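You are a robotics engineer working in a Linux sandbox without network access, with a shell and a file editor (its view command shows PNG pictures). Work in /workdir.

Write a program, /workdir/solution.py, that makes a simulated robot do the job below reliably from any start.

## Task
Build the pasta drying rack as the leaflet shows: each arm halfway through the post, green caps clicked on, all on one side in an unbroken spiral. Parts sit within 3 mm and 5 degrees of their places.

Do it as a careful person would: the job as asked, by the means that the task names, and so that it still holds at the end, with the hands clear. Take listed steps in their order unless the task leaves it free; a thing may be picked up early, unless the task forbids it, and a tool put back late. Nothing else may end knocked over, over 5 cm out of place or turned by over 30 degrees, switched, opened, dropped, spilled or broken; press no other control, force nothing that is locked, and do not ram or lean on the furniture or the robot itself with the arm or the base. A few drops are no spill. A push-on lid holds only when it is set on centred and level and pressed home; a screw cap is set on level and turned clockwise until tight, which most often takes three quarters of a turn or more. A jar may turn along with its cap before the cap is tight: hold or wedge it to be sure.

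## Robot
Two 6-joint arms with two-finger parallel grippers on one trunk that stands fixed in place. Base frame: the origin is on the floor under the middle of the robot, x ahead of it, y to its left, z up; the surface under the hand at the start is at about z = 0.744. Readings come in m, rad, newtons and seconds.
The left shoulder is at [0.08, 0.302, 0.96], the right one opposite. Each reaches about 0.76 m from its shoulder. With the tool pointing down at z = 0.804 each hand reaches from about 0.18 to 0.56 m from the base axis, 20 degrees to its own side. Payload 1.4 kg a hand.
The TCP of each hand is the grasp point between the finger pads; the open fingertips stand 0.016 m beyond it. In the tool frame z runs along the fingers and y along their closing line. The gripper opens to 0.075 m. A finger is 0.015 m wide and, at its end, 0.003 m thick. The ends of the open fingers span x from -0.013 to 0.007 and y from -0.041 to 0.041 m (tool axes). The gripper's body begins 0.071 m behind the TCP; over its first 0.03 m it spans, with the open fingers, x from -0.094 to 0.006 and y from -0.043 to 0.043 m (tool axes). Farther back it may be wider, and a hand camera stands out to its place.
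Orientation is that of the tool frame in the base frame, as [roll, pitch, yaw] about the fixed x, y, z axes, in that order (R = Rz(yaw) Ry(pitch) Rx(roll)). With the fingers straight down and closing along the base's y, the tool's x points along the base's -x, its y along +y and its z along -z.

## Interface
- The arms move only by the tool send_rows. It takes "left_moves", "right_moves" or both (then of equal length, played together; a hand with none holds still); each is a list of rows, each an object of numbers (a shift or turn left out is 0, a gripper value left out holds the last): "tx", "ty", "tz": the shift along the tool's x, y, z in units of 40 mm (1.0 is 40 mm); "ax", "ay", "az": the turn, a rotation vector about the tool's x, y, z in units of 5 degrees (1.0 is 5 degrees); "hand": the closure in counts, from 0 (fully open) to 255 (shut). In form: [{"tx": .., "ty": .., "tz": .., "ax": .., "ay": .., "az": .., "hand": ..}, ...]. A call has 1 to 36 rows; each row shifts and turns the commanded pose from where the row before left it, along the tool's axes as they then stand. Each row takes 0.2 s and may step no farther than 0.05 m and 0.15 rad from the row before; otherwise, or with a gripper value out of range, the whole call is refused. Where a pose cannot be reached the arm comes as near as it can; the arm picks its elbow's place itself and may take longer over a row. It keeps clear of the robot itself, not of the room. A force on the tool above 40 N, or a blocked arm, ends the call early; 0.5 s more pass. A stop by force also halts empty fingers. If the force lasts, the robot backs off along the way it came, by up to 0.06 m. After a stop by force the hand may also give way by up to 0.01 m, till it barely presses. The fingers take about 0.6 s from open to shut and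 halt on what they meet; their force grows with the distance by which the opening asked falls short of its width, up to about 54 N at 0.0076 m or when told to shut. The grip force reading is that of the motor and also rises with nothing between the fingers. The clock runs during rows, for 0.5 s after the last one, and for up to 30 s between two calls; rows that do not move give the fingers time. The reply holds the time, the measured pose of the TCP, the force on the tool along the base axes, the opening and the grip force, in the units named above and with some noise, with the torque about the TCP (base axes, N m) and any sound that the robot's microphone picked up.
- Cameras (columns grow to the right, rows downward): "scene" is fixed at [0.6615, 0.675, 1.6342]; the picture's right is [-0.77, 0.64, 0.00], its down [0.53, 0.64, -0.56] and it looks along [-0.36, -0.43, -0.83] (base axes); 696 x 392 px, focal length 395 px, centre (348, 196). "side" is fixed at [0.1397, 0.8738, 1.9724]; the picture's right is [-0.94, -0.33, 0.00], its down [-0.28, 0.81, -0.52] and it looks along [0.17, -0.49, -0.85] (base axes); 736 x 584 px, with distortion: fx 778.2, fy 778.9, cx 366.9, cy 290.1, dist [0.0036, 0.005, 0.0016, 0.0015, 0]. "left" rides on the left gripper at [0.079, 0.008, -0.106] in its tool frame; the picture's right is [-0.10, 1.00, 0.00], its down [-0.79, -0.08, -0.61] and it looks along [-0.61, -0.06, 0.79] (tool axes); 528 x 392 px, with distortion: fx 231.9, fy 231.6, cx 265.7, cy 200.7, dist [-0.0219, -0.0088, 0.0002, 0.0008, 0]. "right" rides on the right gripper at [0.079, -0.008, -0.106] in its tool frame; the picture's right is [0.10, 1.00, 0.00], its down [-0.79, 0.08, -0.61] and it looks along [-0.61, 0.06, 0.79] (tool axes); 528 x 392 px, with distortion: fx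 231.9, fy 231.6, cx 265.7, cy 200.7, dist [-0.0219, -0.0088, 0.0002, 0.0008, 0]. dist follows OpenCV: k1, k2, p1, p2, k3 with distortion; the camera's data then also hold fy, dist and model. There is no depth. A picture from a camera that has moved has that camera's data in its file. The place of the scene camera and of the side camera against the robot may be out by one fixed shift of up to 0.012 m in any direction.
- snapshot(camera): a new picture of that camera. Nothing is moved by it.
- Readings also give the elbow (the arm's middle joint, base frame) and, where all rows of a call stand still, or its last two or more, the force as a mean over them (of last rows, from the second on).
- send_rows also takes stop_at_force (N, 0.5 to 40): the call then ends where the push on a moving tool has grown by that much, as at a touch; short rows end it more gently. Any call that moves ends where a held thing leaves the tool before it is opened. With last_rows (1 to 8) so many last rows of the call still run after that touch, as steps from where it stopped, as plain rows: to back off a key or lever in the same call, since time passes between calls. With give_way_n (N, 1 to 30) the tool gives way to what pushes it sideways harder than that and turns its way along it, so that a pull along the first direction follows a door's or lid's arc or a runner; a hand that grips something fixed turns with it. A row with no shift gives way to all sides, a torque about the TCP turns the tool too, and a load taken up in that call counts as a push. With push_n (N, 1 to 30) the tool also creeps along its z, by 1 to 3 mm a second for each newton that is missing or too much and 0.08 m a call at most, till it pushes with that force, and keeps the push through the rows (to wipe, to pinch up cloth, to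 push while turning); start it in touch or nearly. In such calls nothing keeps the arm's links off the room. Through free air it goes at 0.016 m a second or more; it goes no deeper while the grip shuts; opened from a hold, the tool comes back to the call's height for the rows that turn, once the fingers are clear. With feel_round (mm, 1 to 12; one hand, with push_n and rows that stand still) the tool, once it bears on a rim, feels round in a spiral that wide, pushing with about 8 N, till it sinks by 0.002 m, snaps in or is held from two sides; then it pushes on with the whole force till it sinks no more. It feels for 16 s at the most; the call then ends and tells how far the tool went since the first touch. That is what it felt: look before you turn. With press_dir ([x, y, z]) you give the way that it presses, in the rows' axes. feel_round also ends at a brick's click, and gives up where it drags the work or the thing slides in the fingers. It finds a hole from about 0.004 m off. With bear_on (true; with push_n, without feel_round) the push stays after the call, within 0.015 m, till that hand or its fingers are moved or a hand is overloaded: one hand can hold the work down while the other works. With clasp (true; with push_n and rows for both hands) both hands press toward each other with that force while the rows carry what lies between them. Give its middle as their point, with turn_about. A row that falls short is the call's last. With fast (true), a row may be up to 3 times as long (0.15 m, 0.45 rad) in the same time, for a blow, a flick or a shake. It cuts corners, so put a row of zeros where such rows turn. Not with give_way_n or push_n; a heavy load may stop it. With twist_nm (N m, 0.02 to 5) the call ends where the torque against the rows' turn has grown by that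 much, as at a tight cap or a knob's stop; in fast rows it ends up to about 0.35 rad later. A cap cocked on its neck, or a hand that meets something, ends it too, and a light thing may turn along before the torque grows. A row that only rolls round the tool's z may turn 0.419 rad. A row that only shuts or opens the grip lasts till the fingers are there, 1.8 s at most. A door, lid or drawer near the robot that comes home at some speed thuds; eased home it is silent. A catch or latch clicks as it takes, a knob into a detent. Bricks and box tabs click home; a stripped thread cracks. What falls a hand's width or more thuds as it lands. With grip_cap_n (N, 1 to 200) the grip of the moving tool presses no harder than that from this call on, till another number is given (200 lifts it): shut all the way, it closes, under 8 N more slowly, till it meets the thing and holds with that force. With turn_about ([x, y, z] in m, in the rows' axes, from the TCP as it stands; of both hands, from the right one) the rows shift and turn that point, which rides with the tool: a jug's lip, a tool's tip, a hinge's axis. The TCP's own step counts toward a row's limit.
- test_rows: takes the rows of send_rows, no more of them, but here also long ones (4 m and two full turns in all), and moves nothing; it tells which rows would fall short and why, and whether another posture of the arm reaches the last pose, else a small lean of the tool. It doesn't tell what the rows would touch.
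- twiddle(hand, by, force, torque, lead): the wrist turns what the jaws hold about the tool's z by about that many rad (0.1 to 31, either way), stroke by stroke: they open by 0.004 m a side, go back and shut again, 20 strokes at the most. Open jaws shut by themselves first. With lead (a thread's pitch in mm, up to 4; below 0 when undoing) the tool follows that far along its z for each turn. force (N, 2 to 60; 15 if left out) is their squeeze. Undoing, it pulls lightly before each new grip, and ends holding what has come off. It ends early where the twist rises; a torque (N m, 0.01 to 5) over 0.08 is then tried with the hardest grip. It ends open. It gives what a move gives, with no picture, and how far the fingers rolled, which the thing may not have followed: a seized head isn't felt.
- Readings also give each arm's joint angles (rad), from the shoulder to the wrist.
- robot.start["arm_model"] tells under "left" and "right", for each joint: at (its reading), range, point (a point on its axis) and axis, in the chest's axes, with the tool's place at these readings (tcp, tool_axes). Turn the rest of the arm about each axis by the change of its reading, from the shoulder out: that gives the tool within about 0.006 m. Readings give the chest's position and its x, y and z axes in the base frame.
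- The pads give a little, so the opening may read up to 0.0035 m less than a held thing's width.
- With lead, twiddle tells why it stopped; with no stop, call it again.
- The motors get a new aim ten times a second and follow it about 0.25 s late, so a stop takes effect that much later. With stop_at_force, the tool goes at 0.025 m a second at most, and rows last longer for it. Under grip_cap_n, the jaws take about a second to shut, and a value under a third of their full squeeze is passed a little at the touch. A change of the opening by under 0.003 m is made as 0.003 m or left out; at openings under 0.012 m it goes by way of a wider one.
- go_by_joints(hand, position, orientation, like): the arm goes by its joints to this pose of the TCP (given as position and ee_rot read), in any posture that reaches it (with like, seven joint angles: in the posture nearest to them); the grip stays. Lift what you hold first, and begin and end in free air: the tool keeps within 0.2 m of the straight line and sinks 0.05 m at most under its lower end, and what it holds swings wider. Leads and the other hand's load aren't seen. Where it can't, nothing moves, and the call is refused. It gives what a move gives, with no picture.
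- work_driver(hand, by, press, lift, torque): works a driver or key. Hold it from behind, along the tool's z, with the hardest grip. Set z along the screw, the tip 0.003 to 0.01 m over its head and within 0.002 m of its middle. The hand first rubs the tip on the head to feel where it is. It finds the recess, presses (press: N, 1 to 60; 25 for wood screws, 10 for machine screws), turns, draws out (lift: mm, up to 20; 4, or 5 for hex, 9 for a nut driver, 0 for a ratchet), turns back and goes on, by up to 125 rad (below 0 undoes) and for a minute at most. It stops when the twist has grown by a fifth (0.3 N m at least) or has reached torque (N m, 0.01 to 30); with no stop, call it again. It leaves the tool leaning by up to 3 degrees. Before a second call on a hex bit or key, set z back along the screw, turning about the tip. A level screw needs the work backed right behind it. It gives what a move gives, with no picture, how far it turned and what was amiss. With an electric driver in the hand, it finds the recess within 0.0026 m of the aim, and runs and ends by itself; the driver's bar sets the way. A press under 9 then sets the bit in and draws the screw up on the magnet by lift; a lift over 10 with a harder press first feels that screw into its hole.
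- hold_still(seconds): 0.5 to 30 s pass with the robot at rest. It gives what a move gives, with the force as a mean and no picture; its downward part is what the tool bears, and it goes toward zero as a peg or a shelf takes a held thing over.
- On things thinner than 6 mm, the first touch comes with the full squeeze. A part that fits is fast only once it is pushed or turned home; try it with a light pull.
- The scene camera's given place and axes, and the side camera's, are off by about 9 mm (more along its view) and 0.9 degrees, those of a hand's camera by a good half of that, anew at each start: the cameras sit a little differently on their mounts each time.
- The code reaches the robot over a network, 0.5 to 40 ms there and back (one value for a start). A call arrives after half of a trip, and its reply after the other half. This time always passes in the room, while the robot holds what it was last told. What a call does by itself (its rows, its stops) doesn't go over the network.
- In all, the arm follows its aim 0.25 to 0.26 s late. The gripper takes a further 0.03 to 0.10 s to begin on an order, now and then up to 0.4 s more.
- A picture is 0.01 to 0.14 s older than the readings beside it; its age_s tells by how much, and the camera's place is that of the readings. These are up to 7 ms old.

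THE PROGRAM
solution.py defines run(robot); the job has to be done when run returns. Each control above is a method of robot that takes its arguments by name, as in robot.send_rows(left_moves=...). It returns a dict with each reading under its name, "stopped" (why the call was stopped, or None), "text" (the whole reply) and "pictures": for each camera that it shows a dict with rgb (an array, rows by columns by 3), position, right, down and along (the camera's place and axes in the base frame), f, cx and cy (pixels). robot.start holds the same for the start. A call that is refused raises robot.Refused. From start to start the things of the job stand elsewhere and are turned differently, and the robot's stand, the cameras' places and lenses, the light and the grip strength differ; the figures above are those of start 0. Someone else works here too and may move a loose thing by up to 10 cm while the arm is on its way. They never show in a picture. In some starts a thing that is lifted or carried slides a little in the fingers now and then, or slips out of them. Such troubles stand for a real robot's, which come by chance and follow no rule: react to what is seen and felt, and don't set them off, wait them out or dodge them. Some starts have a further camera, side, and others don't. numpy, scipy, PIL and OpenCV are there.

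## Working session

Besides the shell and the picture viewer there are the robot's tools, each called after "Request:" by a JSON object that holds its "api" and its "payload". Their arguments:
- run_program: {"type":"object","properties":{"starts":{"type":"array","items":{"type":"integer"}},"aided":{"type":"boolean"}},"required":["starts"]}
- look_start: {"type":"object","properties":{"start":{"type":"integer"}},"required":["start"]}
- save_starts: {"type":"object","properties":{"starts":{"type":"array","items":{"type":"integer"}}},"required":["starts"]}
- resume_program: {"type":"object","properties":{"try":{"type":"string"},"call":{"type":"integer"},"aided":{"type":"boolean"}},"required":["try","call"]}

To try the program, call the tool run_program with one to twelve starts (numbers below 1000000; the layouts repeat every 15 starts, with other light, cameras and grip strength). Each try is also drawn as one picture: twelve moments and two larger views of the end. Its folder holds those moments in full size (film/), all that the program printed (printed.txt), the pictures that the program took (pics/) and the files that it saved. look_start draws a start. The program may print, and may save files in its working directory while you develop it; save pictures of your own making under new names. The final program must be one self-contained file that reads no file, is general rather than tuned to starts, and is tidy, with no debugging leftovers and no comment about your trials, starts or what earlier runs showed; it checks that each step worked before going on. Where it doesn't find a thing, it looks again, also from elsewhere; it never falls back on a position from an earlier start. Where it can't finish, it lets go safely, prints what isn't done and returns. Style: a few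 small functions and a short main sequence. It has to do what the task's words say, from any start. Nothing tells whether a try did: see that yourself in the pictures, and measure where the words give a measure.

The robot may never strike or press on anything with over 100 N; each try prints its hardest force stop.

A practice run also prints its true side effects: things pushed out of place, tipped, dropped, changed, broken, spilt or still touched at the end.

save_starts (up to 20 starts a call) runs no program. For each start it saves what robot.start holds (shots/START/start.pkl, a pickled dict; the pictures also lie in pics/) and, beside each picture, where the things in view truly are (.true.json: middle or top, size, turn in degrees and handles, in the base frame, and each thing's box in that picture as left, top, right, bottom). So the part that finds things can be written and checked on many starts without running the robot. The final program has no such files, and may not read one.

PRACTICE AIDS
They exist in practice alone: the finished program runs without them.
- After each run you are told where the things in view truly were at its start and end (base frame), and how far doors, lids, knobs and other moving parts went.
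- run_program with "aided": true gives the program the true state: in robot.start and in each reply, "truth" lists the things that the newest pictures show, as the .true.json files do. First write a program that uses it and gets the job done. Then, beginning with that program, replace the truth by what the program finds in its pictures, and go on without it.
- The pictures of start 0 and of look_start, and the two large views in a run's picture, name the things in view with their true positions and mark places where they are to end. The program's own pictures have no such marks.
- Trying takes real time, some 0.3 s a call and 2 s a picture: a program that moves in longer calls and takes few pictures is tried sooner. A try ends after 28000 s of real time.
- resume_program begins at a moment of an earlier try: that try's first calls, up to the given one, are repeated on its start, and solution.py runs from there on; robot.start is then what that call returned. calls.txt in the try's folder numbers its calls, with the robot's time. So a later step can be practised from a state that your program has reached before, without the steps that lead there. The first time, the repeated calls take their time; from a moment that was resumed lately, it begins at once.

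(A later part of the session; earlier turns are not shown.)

```bash
cd /workdir; ls; ls runs | tail -20; cat dev/cfg.py; for d in runs/038_*; do echo "== $d"; grep -n -i "INJECT\|entered\|SETBACK\|best\|FAIL\|END" $d/out.txt | cut -c1-220 | head -60; done
```

```text
__pycache__
dev
pics
runs
shots
solution.py
src
start0
tmp
033_start1580
033_start1701
033_start1822
033_start1943
033_start2068
033_start2186
033_start909
033_start912
033_start914
034_start1217
035_start914
036_start1701
037_start1217
037_start914
038_start1217
038_start1580
038_start1701
038_start903
038_start908
038_start914
import numpy as np
LAST=8
def setup(G,rig,spy,S):
    globals().update({k:v for k,v in G.items() if k[:2]!='__'})
    feel0=G['feel_in']; check0=Rig.check; side=1 if S%2 else -1; todo=['miss','drop',None,'miss'] if S%4<2 else ['miss',None,'drop']; blind=[0]
    def check(self,*a,**k):
        if blind[0]: blind[0]-=1; return
        return check0(self,*a,**k)
    def feel(rig,hand,target,entry,tip,depth,force,views=()):
        mode=todo.pop(0) if todo and target=='post' else None
        if not mode: return feel0(rig,hand,target,entry,tip,depth,force,views)
        w=rig.world; name=rig.held(hand)
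        for v in views: rig.travel(LEFT,v); rig.check(LEFT,[name,target],1)
        tool=lambda d:tool_for(w,hand,name,w[target]@entry@pose(d*MM*Z)@inv(tip))
        shift=inv(w['base'])@pose(side*(.02 if mode=='miss' else .027)*np.cross(w[name][:3,2],Z))@w['base']; w.relabel('base',shift); print('INJECT',mode,side)
        rig.limbs[hand].refuge=tool(-25); rig.glide(hand,tool(-25)); rig.glide(hand,tool(11),push=TOUCHING)
        if mode=='miss': blind[0]=1; return
        rig.glide(hand,tool(145),push=TOUCHING); let_go(rig,hand); w.relabel('base',inv(shift)); rig.lose(name); raise Setback('injected drop')
    Rig.check=check; G['feel_in']=feel
== runs/038_start1217
3:    #2 t3 send l n6 [ 276.4  378.8 1060.7] F [-3.6, 0.5, -3.8] w 0.0749
5:    #4 t5 send r n6 [ 276.5 -377.6 1059.3] F [1.1, -0.9, 1.0] w 0.0749
49:    #10 t16 send l n5 [ 329.4  298.  1076.6] F [-1.5, 0.9, -1.9] w 0.0749
52:    #13 t20 send r n5 [ 333.2 -296.8 1081.5] F [-5.0, 0.5, -5.9] w 0.0749
59:    #16 t24 send l n7 [ 423.8  130.5 1099.1] F [4.6, -1.9, 4.1] w 0.0749
62:    #19 t27 send r n7 [ 423.3 -125.2 1101. ] F [-3.0, -2.1, -1.8] w 0.0749
65:    #22 t31 send l n8 [ 472.5  371.8 1078.9] F [1.5, 0.6, 1.3] w 0.0749
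68:    #25 t35 send r n9 [ 475.9 -367.7 1084.6] F [4.6, -0.6, 2.8] w 0.0749
70:    #28 t38 send r n7 [ 277.1 -374.3 1062.1] F [3.2, -0.8, 3.0] w 0.0749
73:  best move cap 3 (15, 0)
74:    #29 t40 send l n2 [ 472.4  372.2 1078.8] F [-0.5, -0.5, -0.5] w 0.0439
75:    #30 t43 send l n12 [426.8 184.8 802.8] F [-1.4, 1.5, 1.6] w 0.0439
77:    #33 t45 send l n5 [437.6 181.5 783.3] F [-2.1, 0.0, 0.6] w 0.0439
79:    #36 t48 send l n5 [445.2 179.2 761.8] F [-1.1, -0.5, 1.5] w 0.0439
81:    #37 t49 send l n1 [445.4 178.6 761.6] F [2.2, -1.6, 1.0] w 0.0439
83:    #38 t50 send l n1 [446.  179.9 761.6] F [-0.4, 0.3, 3.3] w 0.0439
85:    #39 t51 send l n2 [446.3 180.1 761.6] F [-1.2, 0.0, 1.0] w 0.0188
86:    #40 t52 send l n6 [445.2 180.7 808.5] F [-3.6, 1.2, -1.0] w 0.0188
87:  best put down cap 3 (7, 0)
88:    #41 t57 send l n16 [517.1 357.1 810.2] F [1.5, -0.1, 1.1] w 0.0188
90:    #44 t60 send l n5 [513.5 361.4 767. ] F [0.8, 0.1, 0.3] w 0.0188
91:    #45 t62 send l n5 [514.7 360.  761.6] F [-2.2, 0.1, 3.5] w 0.0188
92:    #46 t63 send l n2 [516.5 358.6 762. ] F [0.6, 0.3, 1.4] w 0.0439
93:    #47 t64 send l n6 [500.7 354.5 807.2] F [1.9, 0.6, -0.3] w 0.0439
95:  best move cap 5 (15, 0)
96:    #50 t67 send l n2 [500.7 354.4 807.1] F [2.3, 0.5, -0.2] w 0.0439
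97:    #51 t70 send l n13 [409.7  97.1 809.3] F [-0.7, 0.9, 0.7] w 0.0439
99:    #54 t73 send l n5 [416.8  89.4 785.4] F [0.3, 0.6, 0.3] w 0.0439
101:    #57 t76 send l n5 [423.8  86.3 762.4] F [-1.7, 0.9, 2.2] w 0.0439
103:    #58 t77 send l n2 [426.4  85.5 762.6] F [-1.6, 1.1, 0.3] w 0.0188
104:    #59 t78 send l n6 [427.4  86.2 811.2] F [-0.2, -0.2, -0.5] w 0.0188
105:  best put down cap 5 (7, 2)
106:    #60 t83 send l n17 [518.1 419.3 812. ] F [-4.2, -0.8, 0.2] w 0.0188
108:    #63 t86 send l n5 [514.1 420.6 769. ] F [-4.3, -2.6, 2.2] w 0.0188
109:    #64 t88 send l n5 [517.  421.4 761.9] F [-4.2, -1.6, 1.5] w 0.0188
110:    #65 t89 send l n2 [518.2 417.5 762.8] F [0.7, -0.4, -0.1] w 0.0436
111:    #66 t91 send l n6 [500.1 413.  807.1] F [3.0, 0.9, -0.4] w 0.0436
113:  best move cap 4 (15, 0)
114:    #69 t93 send l n2 [500.1 413.  807. ] F [2.0, -0.2, -0.9] w 0.0436
115:    #70 t97 send l n14 [579.  193.5 810. ] F [-3.8, 0.7, 0.8] w 0.0436
117:    #73 t100 send l n5 [586.7 189.  786.2] F [-1.6, -0.3, 1.3] w 0.0436
119:    #76 t103 send l n5 [595.4 186.8 762.3] F [-11.1, 2.3, 0.5] w 0.0436
121:    #77 t104 send l n2 [596.4 187.2 762.7] F [-2.4, 0.3, 1.9] w 0.0188
122:    #78 t105 send l n6 [596.1 187.9 810.4] F [-4.8, 1.6, -0.7] w 0.0188
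123:  best put down cap 4 (7, 2)
124:    #79 t109 send l n10 [476.1 319.9 809.8] F [2.5, -0.8, 0.0] w 0.0188
126:    #82 t112 send l n5 [475.8 319.9 770.3] F [0.0, -0.2, 0.9] w 0.0188
127:    #83 t113 send l n5 [476.9 320.3 761.3] F [-1.1, -0.8, 2.5] w 0.0188
128:    #84 t114 send l n2 [477.4 313.  761.8] F [1.3, -1.7, 3.4] w 0.0436
129:    #85 t116 send l n6 [460.  312.8 807.3] F [0.8, 0.1, -0.2] w 0.0439
133:  best take the post (12, 2)
134:    #88 t119 send l n2 [458.9 313.5 807.2] F [0.9, 0.4, -0.2] w 0.0677
135:    #89 t122 send l n9 [544.4 255.7 826.4] F [-9.8, 1.0, 0.1] w 0.0677
137:    #92 t124 send l n5 [545.2 253.4 802. ] F [0.2, -0.4, 0.0] w 0.0677
139:    #95 t127 send l n5 [545.5 254.5 773.2] F [-3.8, 0.4, -0.1] w 0.0677
141:    #96 t128 send l n1 [547.8 254.9 774.6] F [-11.1, 0.5, -0.2] w 0.0677
143:    #97 t129 send l n2 [549.  254.7 775.2] F [-0.1, -0.8, 0.1] w 0.037
144:    #98 t131 send l n6 [548.9 254.4 825. ] F [-2.9, -0.2, -3.1] w 0.037
145:  best seat the post (17, 2)
146:    #99 t136 send l n21 [573.4  41.8 974.3] F [0.2, 0.5, -1.6] w 0.0366
== runs/038_start1580
3:    #2 t3 send l n6 [ 276.5  379.  1060.3] F [-3.3, 0.2, -3.0] w 0.075
5:    #4 t5 send r n6 [ 276.4 -378.1 1060.4] F [1.8, -2.0, 1.6] w 0.075
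45:    #10 t14 send l n5 [ 331.2  301.  1080.6] F [-1.7, 0.6, -1.7] w 0.075
48:    #13 t17 send r n5 [ 334.  -297.6 1080.5] F [-2.0, -0.6, -2.1] w 0.075
63:    #16 t23 send l n7 [ 425.1  129.2 1099.1] F [-5.7, 3.3, -5.2] w 0.075
66:    #19 t26 send r n7 [ 429.9 -125.2 1100.7] F [-7.1, -2.5, -6.4] w 0.075
69:    #22 t30 send l n9 [ 475.   372.5 1081.1] F [-1.5, -0.6, -0.2] w 0.075
72:    #25 t34 send r n8 [ 478.3 -366.  1082.3] F [2.8, -1.3, 2.6] w 0.075
75:    #29 t38 send r n7 [ 277.1 -375.  1060.7] F [2.7, 0.2, 1.8] w 0.075
78:  best move cap 2 (15, 2)
79:    #30 t39 send l n2 [ 474.9  373.  1081.2] F [-1.1, 0.0, -0.6] w 0.0441
80:    #31 t42 send l n11 [652.7 378.9 794.9] F [-2.2, 0.3, 2.5] w 0.0441
82:    #34 t44 send l n5 [670.5 378.2 777.8] F [-5.5, -0.9, 0.9] w 0.0441
84:    #37 t47 send l n5 [686.7 380.9 761.2] F [-10.0, -1.2, 1.4] w 0.0441
86:    #38 t48 send l n1 [687.4 382.2 761.7] F [0.6, -0.1, 0.5] w 0.0441
88:    #39 t49 send l n1 [687.6 382.9 761.3] F [0.1, 0.2, 1.8] w 0.0441
90:    #40 t49 send l n1 [687.6 383.1 761.3] F [0.8, -0.5, 2.9] w 0.0441
92:    #41 t51 send l n2 [688.  383.4 761.4] F [-3.6, -0.8, 1.2] w 0.0186
93:    #42 t52 send l n6 [686.1 381.  802.7] F [-10.1, -1.5, -0.4] w 0.0186
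94:  best put down cap 2 (7, 0)
95:    #43 t55 send l n7 [516.4 360.1 807.7] F [6.0, 0.6, -2.4] w 0.0186
97:    #46 t58 send l n5 [513.8 360.8 767.9] F [0.7, -0.6, 1.8] w 0.0186
98:    #47 t60 send l n5 [515.3 361.2 760.1] F [-0.6, -0.6, 2.9] w 0.0186
99:    #48 t61 send l n2 [515.6 363.7 759.7] F [0.2, 0.5, 1.5] w 0.0437
100:    #49 t62 send l n6 [480.7 363.1 795. ] F [1.9, -1.1, -1.4] w 0.0437
102:  best move cap 3 (15, 3)
103:    #52 t65 send l n2 [480.7 363.1 794.9] F [2.0, -1.3, -1.0] w 0.0437
104:    #53 t67 send l n9 [687.6 283.4 796.5] F [-8.6, 0.1, 1.5] w 0.0437
106:    #56 t70 send l n5 [706.5 280.7 778.7] F [-10.6, 0.9, 1.7] w 0.0437
108:    #59 t73 send l n5 [724.7 280.3 761.7] F [-13.0, 1.4, 1.9] w 0.0437
110:    #60 t74 send l n2 [726.1 280.9 762.9] F [-4.3, -0.5, 0.7] w 0.0186
111:    #61 t76 send l n6 [724.6 281.5 807.8] F [3.2, -0.6, -1.6] w 0.0186
112:  best put down cap 3 (7, 2)
113:    #62 t79 send l n9 [478.  401.1 811.4] F [3.3, 0.3, -2.3] w 0.0186
115:    #65 t82 send l n5 [475.9 401.8 769.6] F [0.7, 0.4, 0.5] w 0.0186
116:    #66 t84 send l n6 [476.9 402.1 760.1] F [-0.2, -0.4, 3.0] w 0.0186
117:    #67 t85 send l n2 [476.3 401.3 759.7] F [0.2, -0.3, 2.6] w 0.0435
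118:    #68 t86 send l n6 [442.  391.6 794.8] F [2.1, 0.2, -1.8] w 0.0435
122:  best take the post (12, 0)
123:    #71 t89 send l n2 [441.9 391.6 794.6] F [1.7, 0.7, -0.9] w 0.0676
124:    #72 t94 send l n17 [474.9 221.7 819.8] F [1.8, -0.7, 1.7] w 0.0676
126:    #75 t96 send l n5 [473.3 223.7 798.6] F [-0.8, 0.6, 1.4] w 0.0676
128:    #78 t99 send l n5 [471.  224.4 772.7] F [1.2, -0.3, 0.9] w 0.0676
130:    #79 t101 send l n2 [470.4 224.8 771.7] F [2.9, -0.1, 0.4] w 0.037
131:    #80 t103 send l n6 [470.5 225.6 819.4] F [-8.5, 0.8, -2.1] w 0.037
132:  best seat the post (25, 4)
133:    #81 t108 send l n19 [564.6  -3.7 975.3] F [0.4, -0.5, -0.6] w 0.037
135:    #84 t115 send r n17 [ 647.9 -133.5  902.7] F [-1.0, -0.7, -0.1] w 0.075
137:    #87 t117 send l n2 [562.4  -1.2 962.6] F [0.5, -0.3, -1.0] w 0.037
138:    #88 t119 send r n5 [ 541.  -133.2  896.9] F [4.1, -0.3, 0.6] w 0.075
140:    #91 t121 send l n1 [563.1  -0.4 960.5] F [4.5, -3.9, -3.1] w 0.037
141:    #92 t122 send l n1 [561.8  -0.6 954.4] F [-1.8, 2.7, -1.0] w 0.037
144:    #95 t124 send l n1 [563.1  -1.9 954.5] F [0.6, -1.2, -2.5] w 0.037
146:    #96 t124 send l n1 [563.2  -1.2 953.6] F [-1.8, 2.9, -1.3] w 0.037
148:    #97 t125 send l n1 [563.5   0.9 950.2] F [-4.3, 3.9, 1.2] w 0.037
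149:    #98 t127 send l n7 [563.4  -1.5 937.8] F [0.5, 1.0, -1.1] w 0.037
152:    #101 t130 send l n4 [562.2  -0.6 928.2] F [1.3, -0.6, -1.2] w 0.037
153:    #102 t131 send l n4 [561.6  -2.4 922. ] F [2.0, -1.3, 6.7] w 0.037
154:    #103 t132 send l n4 [561.9  -1.8 925.4] F [-5.4, 4.7, 1.0] w 0.037
157:    #106 t135 send l n2 [562.3  -1.8 928.1] F [-0.2, 1.4, -0.4] w 0.068
== runs/038_start1701
3:    #2 t3 send l n6 [ 276.6  378.  1060.6] F [-2.3, 0.4, -2.8] w 0.075
5:    #4 t6 send r n9 [ 276.9 -380.9 1060.1] F [1.7, 0.9, 0.8] w 0.075
48:    #10 t16 send l n6 [ 330.6  296.6 1084.6] F [-2.9, 0.7, -1.8] w 0.075
52:    #13 t19 send r n5 [ 333.4 -302.5 1080.1] F [-4.5, -0.8, -5.0] w 0.075
55:    #16 t22 send l n7 [ 421.8  120.8 1110.7] F [-5.3, 3.8, -5.8] w 0.075
58:    #19 t26 send r n7 [ 424.7 -129.4 1097.8] F [0.3, -1.2, 0.6] w 0.075
61:    #22 t30 send l n9 [ 480.1  367.7 1090.6] F [6.0, 1.4, 3.9] w 0.075
64:    #25 t34 send r n9 [ 474.6 -375.6 1082.1] F [1.6, 0.5, 0.4] w 0.075
66:    #28 t37 send r n7 [ 278.7 -380.5 1057.6] F [3.5, 0.1, 3.1] w 0.075
69:  best move cap 5 (15, 0)
70:    #29 t38 send l n2 [ 480.   368.5 1088.7] F [1.4, 0.7, 0.7] w 0.0439
71:    #30 t42 send l n16 [288.3  -6.4 803.3] F [-2.2, 1.6, 0.6] w 0.0439
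73:    #33 t45 send l n5 [290.8 -18.7 783.3] F [-1.2, 1.7, 1.1] w 0.0439
75:    #36 t48 send l n5 [295.5 -26.3 761.8] F [-1.9, 1.3, 2.3] w 0.0439
77:    #37 t48 send l n1 [295.5 -26.2 761.6] F [-1.9, 3.5, 2.5] w 0.0439
79:    #38 t49 send l n2 [296.  -27.  761.9] F [-0.5, 2.0, 1.1] w 0.0187
80:    #39 t51 send l n6 [295.2 -25.  810.5] F [1.3, -1.6, -3.3] w 0.0187
81:  best put down cap 5 (7, 0)
82:    #40 t58 send l n22 [520.5 354.5 808.4] F [1.0, -0.5, -0.8] w 0.0 !! ['stopped in row 22 (left hand): the held thing left the tool; the commanded pose is now the measured one'] STOP stopped in row 22 (left hand): t
83:SETBACK Setback('cap 5 slipped out of the left hand') ['gather_caps', 'set_cap_down', 'put_down', 'bring', 'travel', 'follow', 'drive', 'send']
84:Setback at gather caps: cap 5 slipped out of the left hand.
86:    #42 t59 send l n1 [520.7 354.3 808.1] F [-2.3, -0.8, -1.0] w 0.0
87:    #43 t61 send l n2 [522.2 354.5 808.6] F [1.1, 0.3, 0.7] w 0.0445
88:    #44 t62 send l n6 [504.9 348.3 853. ] F [2.5, 0.9, -0.4] w 0.0445
89:    #45 t63 send r n1 [ 278.9 -380.  1058.3] F [-0.2, -0.1, -0.9] w 0.075
90:    #46 t66 send l n10 [ 280.5  378.  1064.1] F [1.6, 0.3, 1.7] w 0.0445
120:    #52 t74 send l n11 [526.9 329.9 812. ] F [-0.8, 0.5, 1.3] w 0.0445
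123:    #55 t82 send l n22 [530.9 335.3 806.8] F [-2.1, 0.4, 0.1] w 0.0445
126:    #58 t87 send l n12 [508.8 366.4 798. ] F [-2.9, -1.8, 0.0] w 0.0445
129:    #61 t92 send l n16 [ 285.3  379.  1065.8] F [1.6, 0.1, 1.9] w 0.0445
130:  best move cap 3 (15, 0)
131:    #62 t94 send l n2 [ 285.2  379.3 1065.8] F [0.6, 0.5, 1.2] w 0.0445
132:    #63 t97 send l n14 [582.4 132.8 807.5] F [-10.8, 3.1, -0.6] w 0.0445
134:SETBACK Setback('cap 3 did not show where expected') ['recover', 'gather_caps', 'pick', 'take_hold', 'check', 'check']
135:Setback at gather caps: cap 3 did not show where expected.
136:    #66 t99 send l n1 [581.9 128.5 806.9] F [-2.3, 0.0, -0.3] w 0.0445
137:    #67 t100 send r n1 [ 279.1 -380.3 1058.5] F [0.3, 1.4, -0.8] w 0.075
138:    #68 t104 send l n15 [ 282.7  379.7 1064.1] F [1.9, 0.7, 2.0] w 0.0445
176:    #74 t113 send l n13 [576.9 194.2 816.5] F [-1.9, 1.1, 1.1] w 0.0445
179:    #77 t120 send l n19 [634.8 178.4 822.4] F [-1.7, 2.2, -0.5] w 0.0445
182:    #80 t124 send l n9 [615.3 251.8 815.8] F [-4.0, 1.3, 0.9] w 0.0445
185:    #83 t130 send l n15 [ 282.   378.5 1065.5] F [4.0, 0.6, 4.5] w 0.0445
186:  best move cap 3 (15, 1)
187:    #84 t131 send l n2 [ 281.9  378.5 1065.7] F [0.7, 0.0, 1.3] w 0.0445
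188:    #85 t134 send l n13 [556.  193.8 808.6] F [-3.9, 0.7, 0.0] w 0.0445
190:    #88 t137 send l n5 [566.2 194.3 782. ] F [-3.0, 0.5, 0.7] w 0.0445
192:    #91 t140 send l n5 [574.6 197.5 758.8] F [-8.6, 2.1, 2.0] w 0.0445
194:    #92 t140 send l n1 [575.3 197.2 759.3] F [-5.4, 1.3, 2.9] w 0.0445
196:    #93 t141 send l n1 [575.6 198.3 760.1] F [1.9, -1.0, 1.2] w 0.0444
198:    #94 t142 send l n1 [575.  200.  759.4] F [2.2, -1.2, 2.0] w 0.0445
200:    #95 t143 send l n2 [574.1 201.7 759.1] F [0.9, -0.1, 1.1] w 0.0187
201:    #96 t145 send l n6 [573.6 204.9 804.5] F [-0.2, -0.1, -1.6] w 0.0187
202:  best put down cap 3 (7, 1)
203:    #97 t149 send l n11 [517.  395.1 807.7] F [2.9, -0.4, -0.4] w 0.0187
205:    #100 t151 send l n5 [519.  400.2 769.8] F [1.2, 0.1, 0.9] w 0.0187
206:    #101 t153 send l n6 [518.4 401.8 760. ] F [-0.2, 0.2, 1.7] w 0.0187
207:    #102 t154 send l n2 [520.1 394.5 760.8] F [0.3, -1.7, 3.3] w 0.0437
208:    #103 t156 send l n6 [503.5 391.4 806.2] F [6.1, 0.9, -1.0] w 0.0438
210:    #106 t160 send l n11 [ 281.9  379.4 1066.1] F [1.2, 0.7, -1.3] w 0.0438
213:  best take the post (12, 0)
== runs/038_start903
3:    #2 t3 send l n9 [ 276.4  379.5 1061.4] F [3.4, 0.4, 3.9] w 0.075
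5:    #4 t6 send r n6 [ 276.2 -379.5 1060.5] F [-0.6, 0.1, -1.6] w 0.075
57:    #10 t17 send l n6 [ 331.7  294.9 1079. ] F [-1.2, 0.8, -3.0] w 0.075
60:    #13 t20 send r n5 [ 329.6 -299.4 1077.8] F [-1.1, -1.2, -0.3] w 0.075
75:    #16 t25 send l n7 [ 422.5  125.3 1098.7] F [4.6, -1.1, 4.1] w 0.075
78:    #19 t28 send r n7 [ 422.3 -128.5 1095.9] F [-1.9, -0.6, -0.3] w 0.075
86:    #23 t34 send l n9 [ 475.5  367.9 1078.8] F [-5.6, -0.2, -5.1] w 0.075
89:    #26 t38 send r n9 [ 475.2 -370.8 1078. ] F [3.0, 0.5, 2.1] w 0.075
91:    #29 t41 send r n7 [ 278.1 -376.8 1062.1] F [2.0, 1.0, 2.4] w 0.075
94:  best move cap 0 (15, 1)
95:    #30 t42 send r n1 [ 277.6 -376.7 1061. ] F [-0.6, -0.1, 0.8] w 0.075
96:    #31 t43 send l n2 [ 475.7  368.  1078.9] F [-1.7, -0.9, 0.6] w 0.044
97:    #32 t46 send l n10 [636.6 360.7 801.4] F [0.9, 1.1, 1.0] w 0.044
99:    #35 t48 send l n5 [647.3 359.8 779.8] F [-4.9, 0.3, 0.5] w 0.044
101:    #38 t51 send l n5 [658.9 361.5 761.3] F [-6.3, 0.1, 1.5] w 0.044
103:    #39 t52 send l n1 [658.9 361.9 761. ] F [-14.4, -0.9, 4.2] w 0.044
105:    #40 t52 send l n1 [661.5 363.8 761.7] F [7.5, 1.3, 1.7] w 0.044
107:    #41 t53 send l n1 [661.4 363.3 761.5] F [6.3, 0.8, 0.1] w 0.044
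109:    #42 t54 send l n1 [661.3 363.8 761.2] F [3.8, 0.9, 3.1] w 0.044
111:    #43 t55 send l n1 [661.2 363.6 761.2] F [3.8, 0.0, 1.0] w 0.044
113:    #44 t56 send l n2 [661.5 364.3 761. ] F [2.8, -0.6, 3.1] w 0.0188
114:    #45 t58 send l n6 [657.3 363.7 799.3] F [-1.9, -0.2, -1.7] w 0.0188
115:  best put down cap 0 (7, 0)
117:    #47 t61 send l n6 [512.7 353.4 804.7] F [5.3, -0.5, -1.9] w 0.0188
119:    #50 t64 send l n5 [515.2 356.2 764.8] F [-1.1, -0.2, 1.7] w 0.0188
120:    #51 t65 send l n4 [518.5 356.7 760. ] F [2.9, 0.4, 3.2] w 0.0188
121:    #52 t66 send l n2 [518.9 357.1 760.6] F [0.1, 0.0, 1.3] w 0.0438
122:    #53 t68 send l n6 [493.2 355.9 802.5] F [4.8, 1.1, 0.1] w 0.0438
126:  best take the post (12, 1)
127:    #56 t71 send r n1 [ 278.6 -377.6 1057.8] F [1.7, 0.4, 1.1] w 0.075
128:    #57 t72 send l n2 [492.3 356.2 801.7] F [2.2, 0.3, -0.3] w 0.0678
129:    #58 t75 send l n13 [522.1 262.7 819.2] F [-10.1, 1.7, -0.5] w 0.0678
131:    #61 t78 send l n5 [523.3 261.5 798.4] F [-2.2, -0.6, -0.2] w 0.0678
133:    #64 t81 send l n5 [525.4 260.9 773.6] F [0.1, -0.1, 1.1] w 0.0678
135:    #65 t82 send l n2 [525.1 260.7 773.4] F [-4.3, 0.1, 0.9] w 0.0372
136:    #66 t84 send l n6 [525.8 262.1 821.1] F [-10.3, 0.1, -2.8] w 0.0372
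137:  best seat the post (25, 3)
138:    #67 t89 send l n19 [590.8  34.5 973.3] F [-4.8, 1.9, 0.4] w 0.0372
140:    #70 t95 send r n16 [447.2  50.3 893. ] F [-1.3, -2.8, -0.9] w 0.075
142:    #73 t97 send l n2 [590.4  33.7 959.5] F [-2.1, 1.6, -1.2] w 0.0372
143:    #74 t101 send r n14 [542.6 -22.7 868.3] F [-5.7, -1.0, 0.0] w 0.075
145:    #77 t103 send l n1 [590.5  34.9 960.2] F [1.6, -0.9, -2.0] w 0.0372
146:    #78 t103 send l n1 [589.9  34.3 959.1] F [0.9, 0.0, 1.4] w 0.0372
149:    #81 t105 send l n1 [590.6  34.6 956. ] F [2.9, -0.4, -0.3] w 0.0372
151:    #82 t106 send l n1 [589.4  35.5 954.2] F [0.9, -0.3, -1.0] w 0.0372
153:    #83 t107 send l n1 [588.8  35.1 951.5] F [-1.7, 1.1, -0.1] w 0.0372
154:    #84 t109 send l n7 [589.6  36.5 935.1] F [-1.8, -0.6, -1.8] w 0.0372
157:    #87 t111 send l n3 [589.6  34.9 926.5] F [-3.4, 1.6, -1.0] w 0.0372
158:    #88 t112 send l n4 [589.1  35.4 922.8] F [-2.4, -0.2, 8.1] w 0.0372
159:    #89 t114 send l n4 [590.7  35.3 926.9] F [-3.8, 1.3, -1.8] w 0.0372
162:    #92 t116 send l n2 [591.2  35.2 929. ] F [-1.8, 0.5, 0.1] w 0.0682
163:    #93 t118 send l n6 [571.8  81.3 927.5] F [3.7, -1.3, -0.5] w 0.0682
166:    #97 t123 send r n15 [ 279.8 -378.5 1057.1] F [1.8, 0.5, 2.5] w 0.075
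168:  best hold the post (14, 8)
169:    #98 t124 send l n2 [571.9  81.2 927.2] F [1.6, -1.0, -1.6] w 0.0682
170:    #99 t127 send l n12 [546.7  57.8 878.8] F [0.9, -0.8, 1.2] w 0.0682
172:    #102 t130 send l n5 [566.8  46.  870.3] F [-1.9, 0.9, 0.1] w 0.0682
174:    #105 t133 send l n5 [586.9  35.6 859.9] F [-2.1, 0.7, 0.2] w 0.0682
176:    #106 t134 send l n2 [586.7  35.3 858.3] F [-0.6, 1.7, 0.8] w 0.0371
178:    #107 t137 send l n9 [521.3  16.8 858.7] F [8.0, 3.8, -0.4] w 0.037
== runs/038_start908
3:    #2 t3 send l n7 [ 276.3  378.4 1058.9] F [3.8, 0.7, 3.1] w 0.075
5:    #4 t6 send r n10 [ 275.7 -378.7 1060.4] F [0.4, 1.0, -1.7] w 0.075
41:    #10 t15 send l n5 [ 330.4  301.8 1080.1] F [-3.8, 1.4, -3.7] w 0.075
45:    #13 t18 send r n5 [ 334.5 -297.8 1082.6] F [-2.4, -0.7, -3.3] w 0.075
48:    #16 t22 send l n7 [ 423.6  127.5 1102.2] F [-5.4, 3.7, -4.9] w 0.075
50:    #19 t25 send r n7 [ 426.6 -124.6 1104.4] F [-3.4, -1.7, -2.7] w 0.075
53:    #22 t29 send l n9 [ 478.   372.4 1081.6] F [-1.4, -0.9, -1.4] w 0.075
56:    #25 t33 send r n9 [ 483.  -370.9 1084. ] F [6.4, -1.6, 5.5] w 0.075
58:    #28 t37 send r n7 [ 283.5 -379.8 1063.4] F [3.4, -1.6, 3.5] w 0.075
61:  best move cap 2 (15, 0)
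62:    #29 t38 send l n2 [ 478.   372.8 1081.6] F [-1.8, -0.8, -0.9] w 0.044
63:    #30 t41 send l n12 [367.5 134.7 807. ] F [1.4, -1.5, 0.1] w 0.044
65:    #33 t44 send l n5 [375.2 128.2 785. ] F [-2.1, 0.9, 1.7] w 0.044
67:    #36 t47 send l n5 [383.1 123.9 762.9] F [-1.2, 0.9, 2.0] w 0.044
69:    #37 t48 send l n2 [385.3 122.8 763.3] F [-0.1, 0.4, 0.4] w 0.0188
70:    #38 t50 send l n6 [386.8 123.3 813. ] F [0.0, -0.6, -0.2] w 0.0188
71:  best put down cap 2 (7, 1)
72:    #39 t54 send l n14 [484.8 378.  813.1] F [-2.0, -0.5, -1.0] w 0.0188
74:    #42 t57 send l n5 [479.8 382.4 769.2] F [-1.3, -0.9, 2.4] w 0.0188
75:    #43 t59 send l n5 [479.3 381.6 761.6] F [-1.9, 0.9, 2.9] w 0.0188
76:    #44 t60 send l n2 [477.3 389.5 762.5] F [-3.0, 1.9, 3.7] w 0.0437
77:    #45 t61 send l n6 [460.7 384.1 807.4] F [1.9, 0.2, -0.8] w 0.0437
79:  best move cap 5 (15, 1)
80:    #48 t64 send l n2 [460.7 384.1 807.4] F [2.7, 0.5, -0.6] w 0.0437
81:    #49 t68 send l n15 [342.6  30.9 814.2] F [-1.5, 0.9, 0.2] w 0.0437
83:    #52 t70 send l n5 [341.8  29.6 789.9] F [0.4, 0.9, 0.6] w 0.0437
85:    #55 t73 send l n5 [349.   23.3 766.7] F [-0.3, -0.1, 0.6] w 0.0437
87:    #56 t74 send l n1 [346.4  25.8 763.8] F [1.1, -0.7, 1.1] w 0.0437
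89:    #57 t75 send l n2 [346.1  25.9 763.6] F [-1.1, 0.7, 0.8] w 0.0188
90:    #58 t77 send l n6 [345.2  27.4 811. ] F [3.6, -2.7, -1.7] w 0.0188
91:  best put down cap 5 (7, 2)
92:    #59 t82 send l n16 [560.1 403.4 810.3] F [9.8, 1.8, -1.0] w 0.0188
94:    #62 t84 send l n5 [559.5 402.7 770.8] F [-3.4, -0.4, 1.4] w 0.0188
95:    #63 t86 send l n6 [559.3 401.3 761.8] F [-0.1, 1.0, 2.0] w 0.0188
96:    #64 t87 send l n2 [559.3 401.2 761.9] F [0.1, 0.1, 1.0] w 0.044
97:    #65 t89 send l n6 [549.2 398.1 808.1] F [4.5, 0.8, -0.8] w 0.044
99:  best move cap 1 (15, 2)
100:    #68 t91 send l n2 [549.2 398.1 808. ] F [3.0, 0.1, -0.2] w 0.044
101:    #69 t94 send l n9 [641.8 293.9 804.6] F [-0.3, 0.4, 0.2] w 0.044
103:    #72 t97 send l n5 [655.8 292.8 782.1] F [-3.5, -0.1, 0.1] w 0.044
105:    #75 t100 send l n5 [673.3 293.  764.6] F [-4.5, 1.2, 0.6] w 0.044
107:    #76 t100 send l n1 [673.4 292.9 764.3] F [-2.6, -0.3, 0.3] w 0.044
109:    #77 t102 send l n2 [673.6 292.8 764.5] F [2.1, -0.3, 1.0] w 0.0188
110:    #78 t103 send l n6 [672.6 293.6 810. ] F [-2.7, -1.0, -1.6] w 0.0188
111:  best put down cap 1 (7, 2)
112:    #79 t106 send l n6 [517.2 299.2 810. ] F [3.0, -0.9, -1.3] w 0.0188
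114:    #82 t109 send l n5 [520.2 302.5 772.9] F [0.2, -0.5, 0.4] w 0.0188
115:    #83 t110 send l n6 [521.2 300.  763.2] F [0.9, 0.2, -1.1] w 0.0188
116:    #84 t112 send l n2 [520.9 301.  763.2] F [-1.5, -1.6, 0.9] w 0.044
117:    #85 t113 send l n6 [488.6 300.6 800.3] F [1.1, 0.4, -0.9] w 0.044
121:  best take the post (12, 0)
122:    #88 t116 send l n2 [488.3 300.7 799.6] F [1.4, 1.7, -1.2] w 0.0678
123:    #89 t120 send l n13 [430.2 232.1 826.1] F [-3.1, 1.5, -0.2] w 0.0678
125:    #92 t122 send l n5 [426.4 232.9 799.4] F [-1.3, -0.8, 1.2] w 0.0678
127:    #95 t125 send l n5 [424.7 234.  775.1] F [-1.4, -0.2, 0.6] w 0.0678
129:    #96 t127 send l n2 [424.8 234.1 775.1] F [-0.1, -0.2, 0.7] w 0.0372
130:    #97 t128 send l n6 [425.9 234.3 823.4] F [4.3, -1.3, -3.4] w 0.0372
131:  best seat the post (25, 3)
132:    #98 t136 send l n30 [568.4  51.6 977. ] F [0.6, 0.1, -0.1] w 0.0372
134:    #101 t142 send r n17 [636.7 -85.3 906.2] F [-7.2, -1.5, -0.7] w 0.075
== runs/038_start914
3:    #2 t3 send l n6 [ 276.2  377.1 1060.8] F [-0.3, 1.6, -1.6] w 0.075
5:    #4 t6 send r n9 [ 275.7 -378.7 1059. ] F [-1.7, 2.8, -2.4] w 0.075
44:    #10 t16 send l n6 [ 333.5  296.5 1071.4] F [-2.9, 1.4, -3.5] w 0.075
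47:    #13 t19 send r n6 [ 331.6 -300.8 1082.8] F [-2.6, 0.3, -2.3] w 0.075
50:    #16 t23 send l n7 [ 429.4  130.7 1091.6] F [-5.8, 3.0, -4.6] w 0.075
53:    #19 t26 send r n7 [ 423.9 -125.5 1105.8] F [-5.1, -4.3, -6.1] w 0.075
57:    #23 t31 send l n8 [ 478.3  368.3 1075.4] F [-2.3, -0.6, -1.9] w 0.075
60:    #26 t34 send r n9 [ 478.  -373.5 1084.8] F [-3.9, 0.9, -3.6] w 0.075
62:    #29 t38 send r n7 [ 279.7 -381.1 1062.1] F [1.9, 0.2, 1.0] w 0.075
65:  best move cap 5 (15, 0)
66:    #30 t39 send l n2 [ 478.5  368.2 1074.8] F [-2.0, -1.6, -1.6] w 0.044
67:    #31 t42 send l n13 [338.8 126.1 799.5] F [2.3, -1.0, 0.8] w 0.044
69:    #34 t45 send l n5 [347.6 119.1 780.6] F [2.0, 0.0, 0.0] w 0.044
71:    #37 t48 send l n5 [352.7 115.  757.9] F [-1.6, 2.4, 2.9] w 0.044
73:    #38 t50 send l n2 [355.2 113.8 758.3] F [0.2, 0.3, 0.4] w 0.0185
74:    #39 t51 send l n6 [356.2 115.5 808. ] F [-0.4, 1.1, -2.3] w 0.0185
75:  best put down cap 5 (7, 0)
76:    #40 t56 send l n16 [522.7 355.9 805.1] F [-1.2, -1.1, 0.0] w 0.0185
78:    #43 t59 send l n5 [520.5 356.1 764.8] F [1.0, 0.2, -0.4] w 0.0185
79:    #44 t60 send l n5 [520.3 356.9 756.9] F [-3.6, -0.9, 3.0] w 0.0185
80:    #45 t61 send l n2 [522.5 353.7 757. ] F [-2.1, -0.7, 2.1] w 0.0435
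81:    #46 t63 send l n6 [505.4 350.  802. ] F [6.4, 0.4, -1.3] w 0.0435
83:  best move cap 4 (15, 0)
84:    #49 t66 send l n2 [505.5 349.4 801.5] F [1.6, 0.1, -0.5] w 0.0435
85:    #50 t70 send l n16 [323.8 -40.9 807.1] F [0.8, -0.5, 0.3] w 0.0435
87:    #53 t72 send l n5 [326.9 -51.4 785.4] F [-1.0, 2.1, 1.8] w 0.0435
89:    #56 t75 send l n5 [330.7 -57.7 761.3] F [-2.8, 1.3, 1.5] w 0.0435
91:    #57 t77 send l n2 [331.5 -58.8 761.6] F [-1.3, 1.1, -0.2] w 0.0187
92:    #58 t78 send l n6 [332.2 -57.9 809.8] F [0.6, -0.2, -1.1] w 0.0187
93:  best put down cap 4 (7, 2)
94:    #59 t84 send l n17 [480.1 395.6 807.6] F [-0.1, -0.2, 0.7] w 0.0187
96:    #62 t87 send l n5 [481.  397.6 764.7] F [-1.2, -1.2, 1.3] w 0.0187
97:    #63 t88 send l n5 [480.9 397.6 757.6] F [0.5, 0.2, 4.4] w 0.0187
98:    #64 t89 send l n2 [482.4 393.2 757.3] F [-0.3, -1.8, 4.0] w 0.0435
99:    #65 t91 send l n6 [465.8 388.2 803.5] F [4.9, 1.0, -0.9] w 0.0437
103:  best take the post (12, 0)
104:    #68 t94 send l n2 [465.7 389.3 803.3] F [1.7, 0.1, -1.4] w 0.0678
105:    #69 t97 send l n9 [478.3 211.  822.7] F [6.9, -1.2, 0.1] w 0.0678
107:    #72 t100 send l n5 [474.7 210.4 802.2] F [9.2, -2.1, -0.1] w 0.0678
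109:    #75 t102 send l n5 [471.4 210.8 776.7] F [0.8, -0.7, 0.1] w 0.0678
111:    #76 t103 send l n1 [470.4 211.2 775.1] F [-1.5, 0.1, 0.0] w 0.0678
113:    #77 t104 send l n2 [471.1 210.5 774.9] F [-2.0, 0.9, 1.6] w 0.0372
114:    #78 t106 send l n6 [471.  211.3 822.8] F [-1.0, 0.5, -2.6] w 0.0372
115:  best seat the post (25, 2)
116:    #79 t112 send l n24 [519.1  13.6 962.3] F [2.3, -2.0, -1.3] w 0.0372
118:    #82 t118 send r n14 [ 430.8 -100.6  902.1] F [-0.1, -0.4, 1.7] w 0.075
120:    #85 t121 send l n2 [514.7  13.5 954.1] F [0.5, 0.4, -0.3] w 0.0372
121:    #86 t124 send r n12 [519.  -56.8 876.8] F [6.4, 0.2, 1.4] w 0.075
123:    #89 t126 send l n1 [513.9  11.1 949. ] F [1.8, -1.3, 0.0] w 0.0372
124:    #90 t127 send l n1 [513.6  10.7 946.6] F [-2.6, 2.7, 0.5] w 0.0372
127:    #93 t129 send l n1 [514.   11.  944.3] F [-2.2, 2.1, -0.5] w 0.0372
129:    #94 t129 send l n1 [514.4  10.2 939.2] F [-1.9, 1.4, 0.4] w 0.0372
130:    #95 t131 send l n7 [514.   10.1 931.6] F [2.8, -2.4, -2.3] w 0.0372
133:    #98 t134 send l n5 [514.2  11.4 916.2] F [-0.9, 0.5, 1.1] w 0.0372
134:    #99 t135 send l n4 [513.8  10.2 913.3] F [-2.7, 2.2, 11.0] w 0.0372
135:    #100 t137 send l n4 [515.9  11.6 917. ] F [-2.6, 1.7, -2.4] w 0.0372
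138:    #103 t139 send l n2 [517.2  10.  922. ] F [-1.7, -0.1, -0.5] w 0.0683
139:    #104 t141 send l n6 [468.   11.9 925.9] F [1.3, -1.2, -1.0] w 0.0683
142:    #108 t147 send r n19 [ 278.8 -381.4 1061.3] F [0.5, 0.5, -1.1] w 0.075
144:  best hold the post (14, 9)
```

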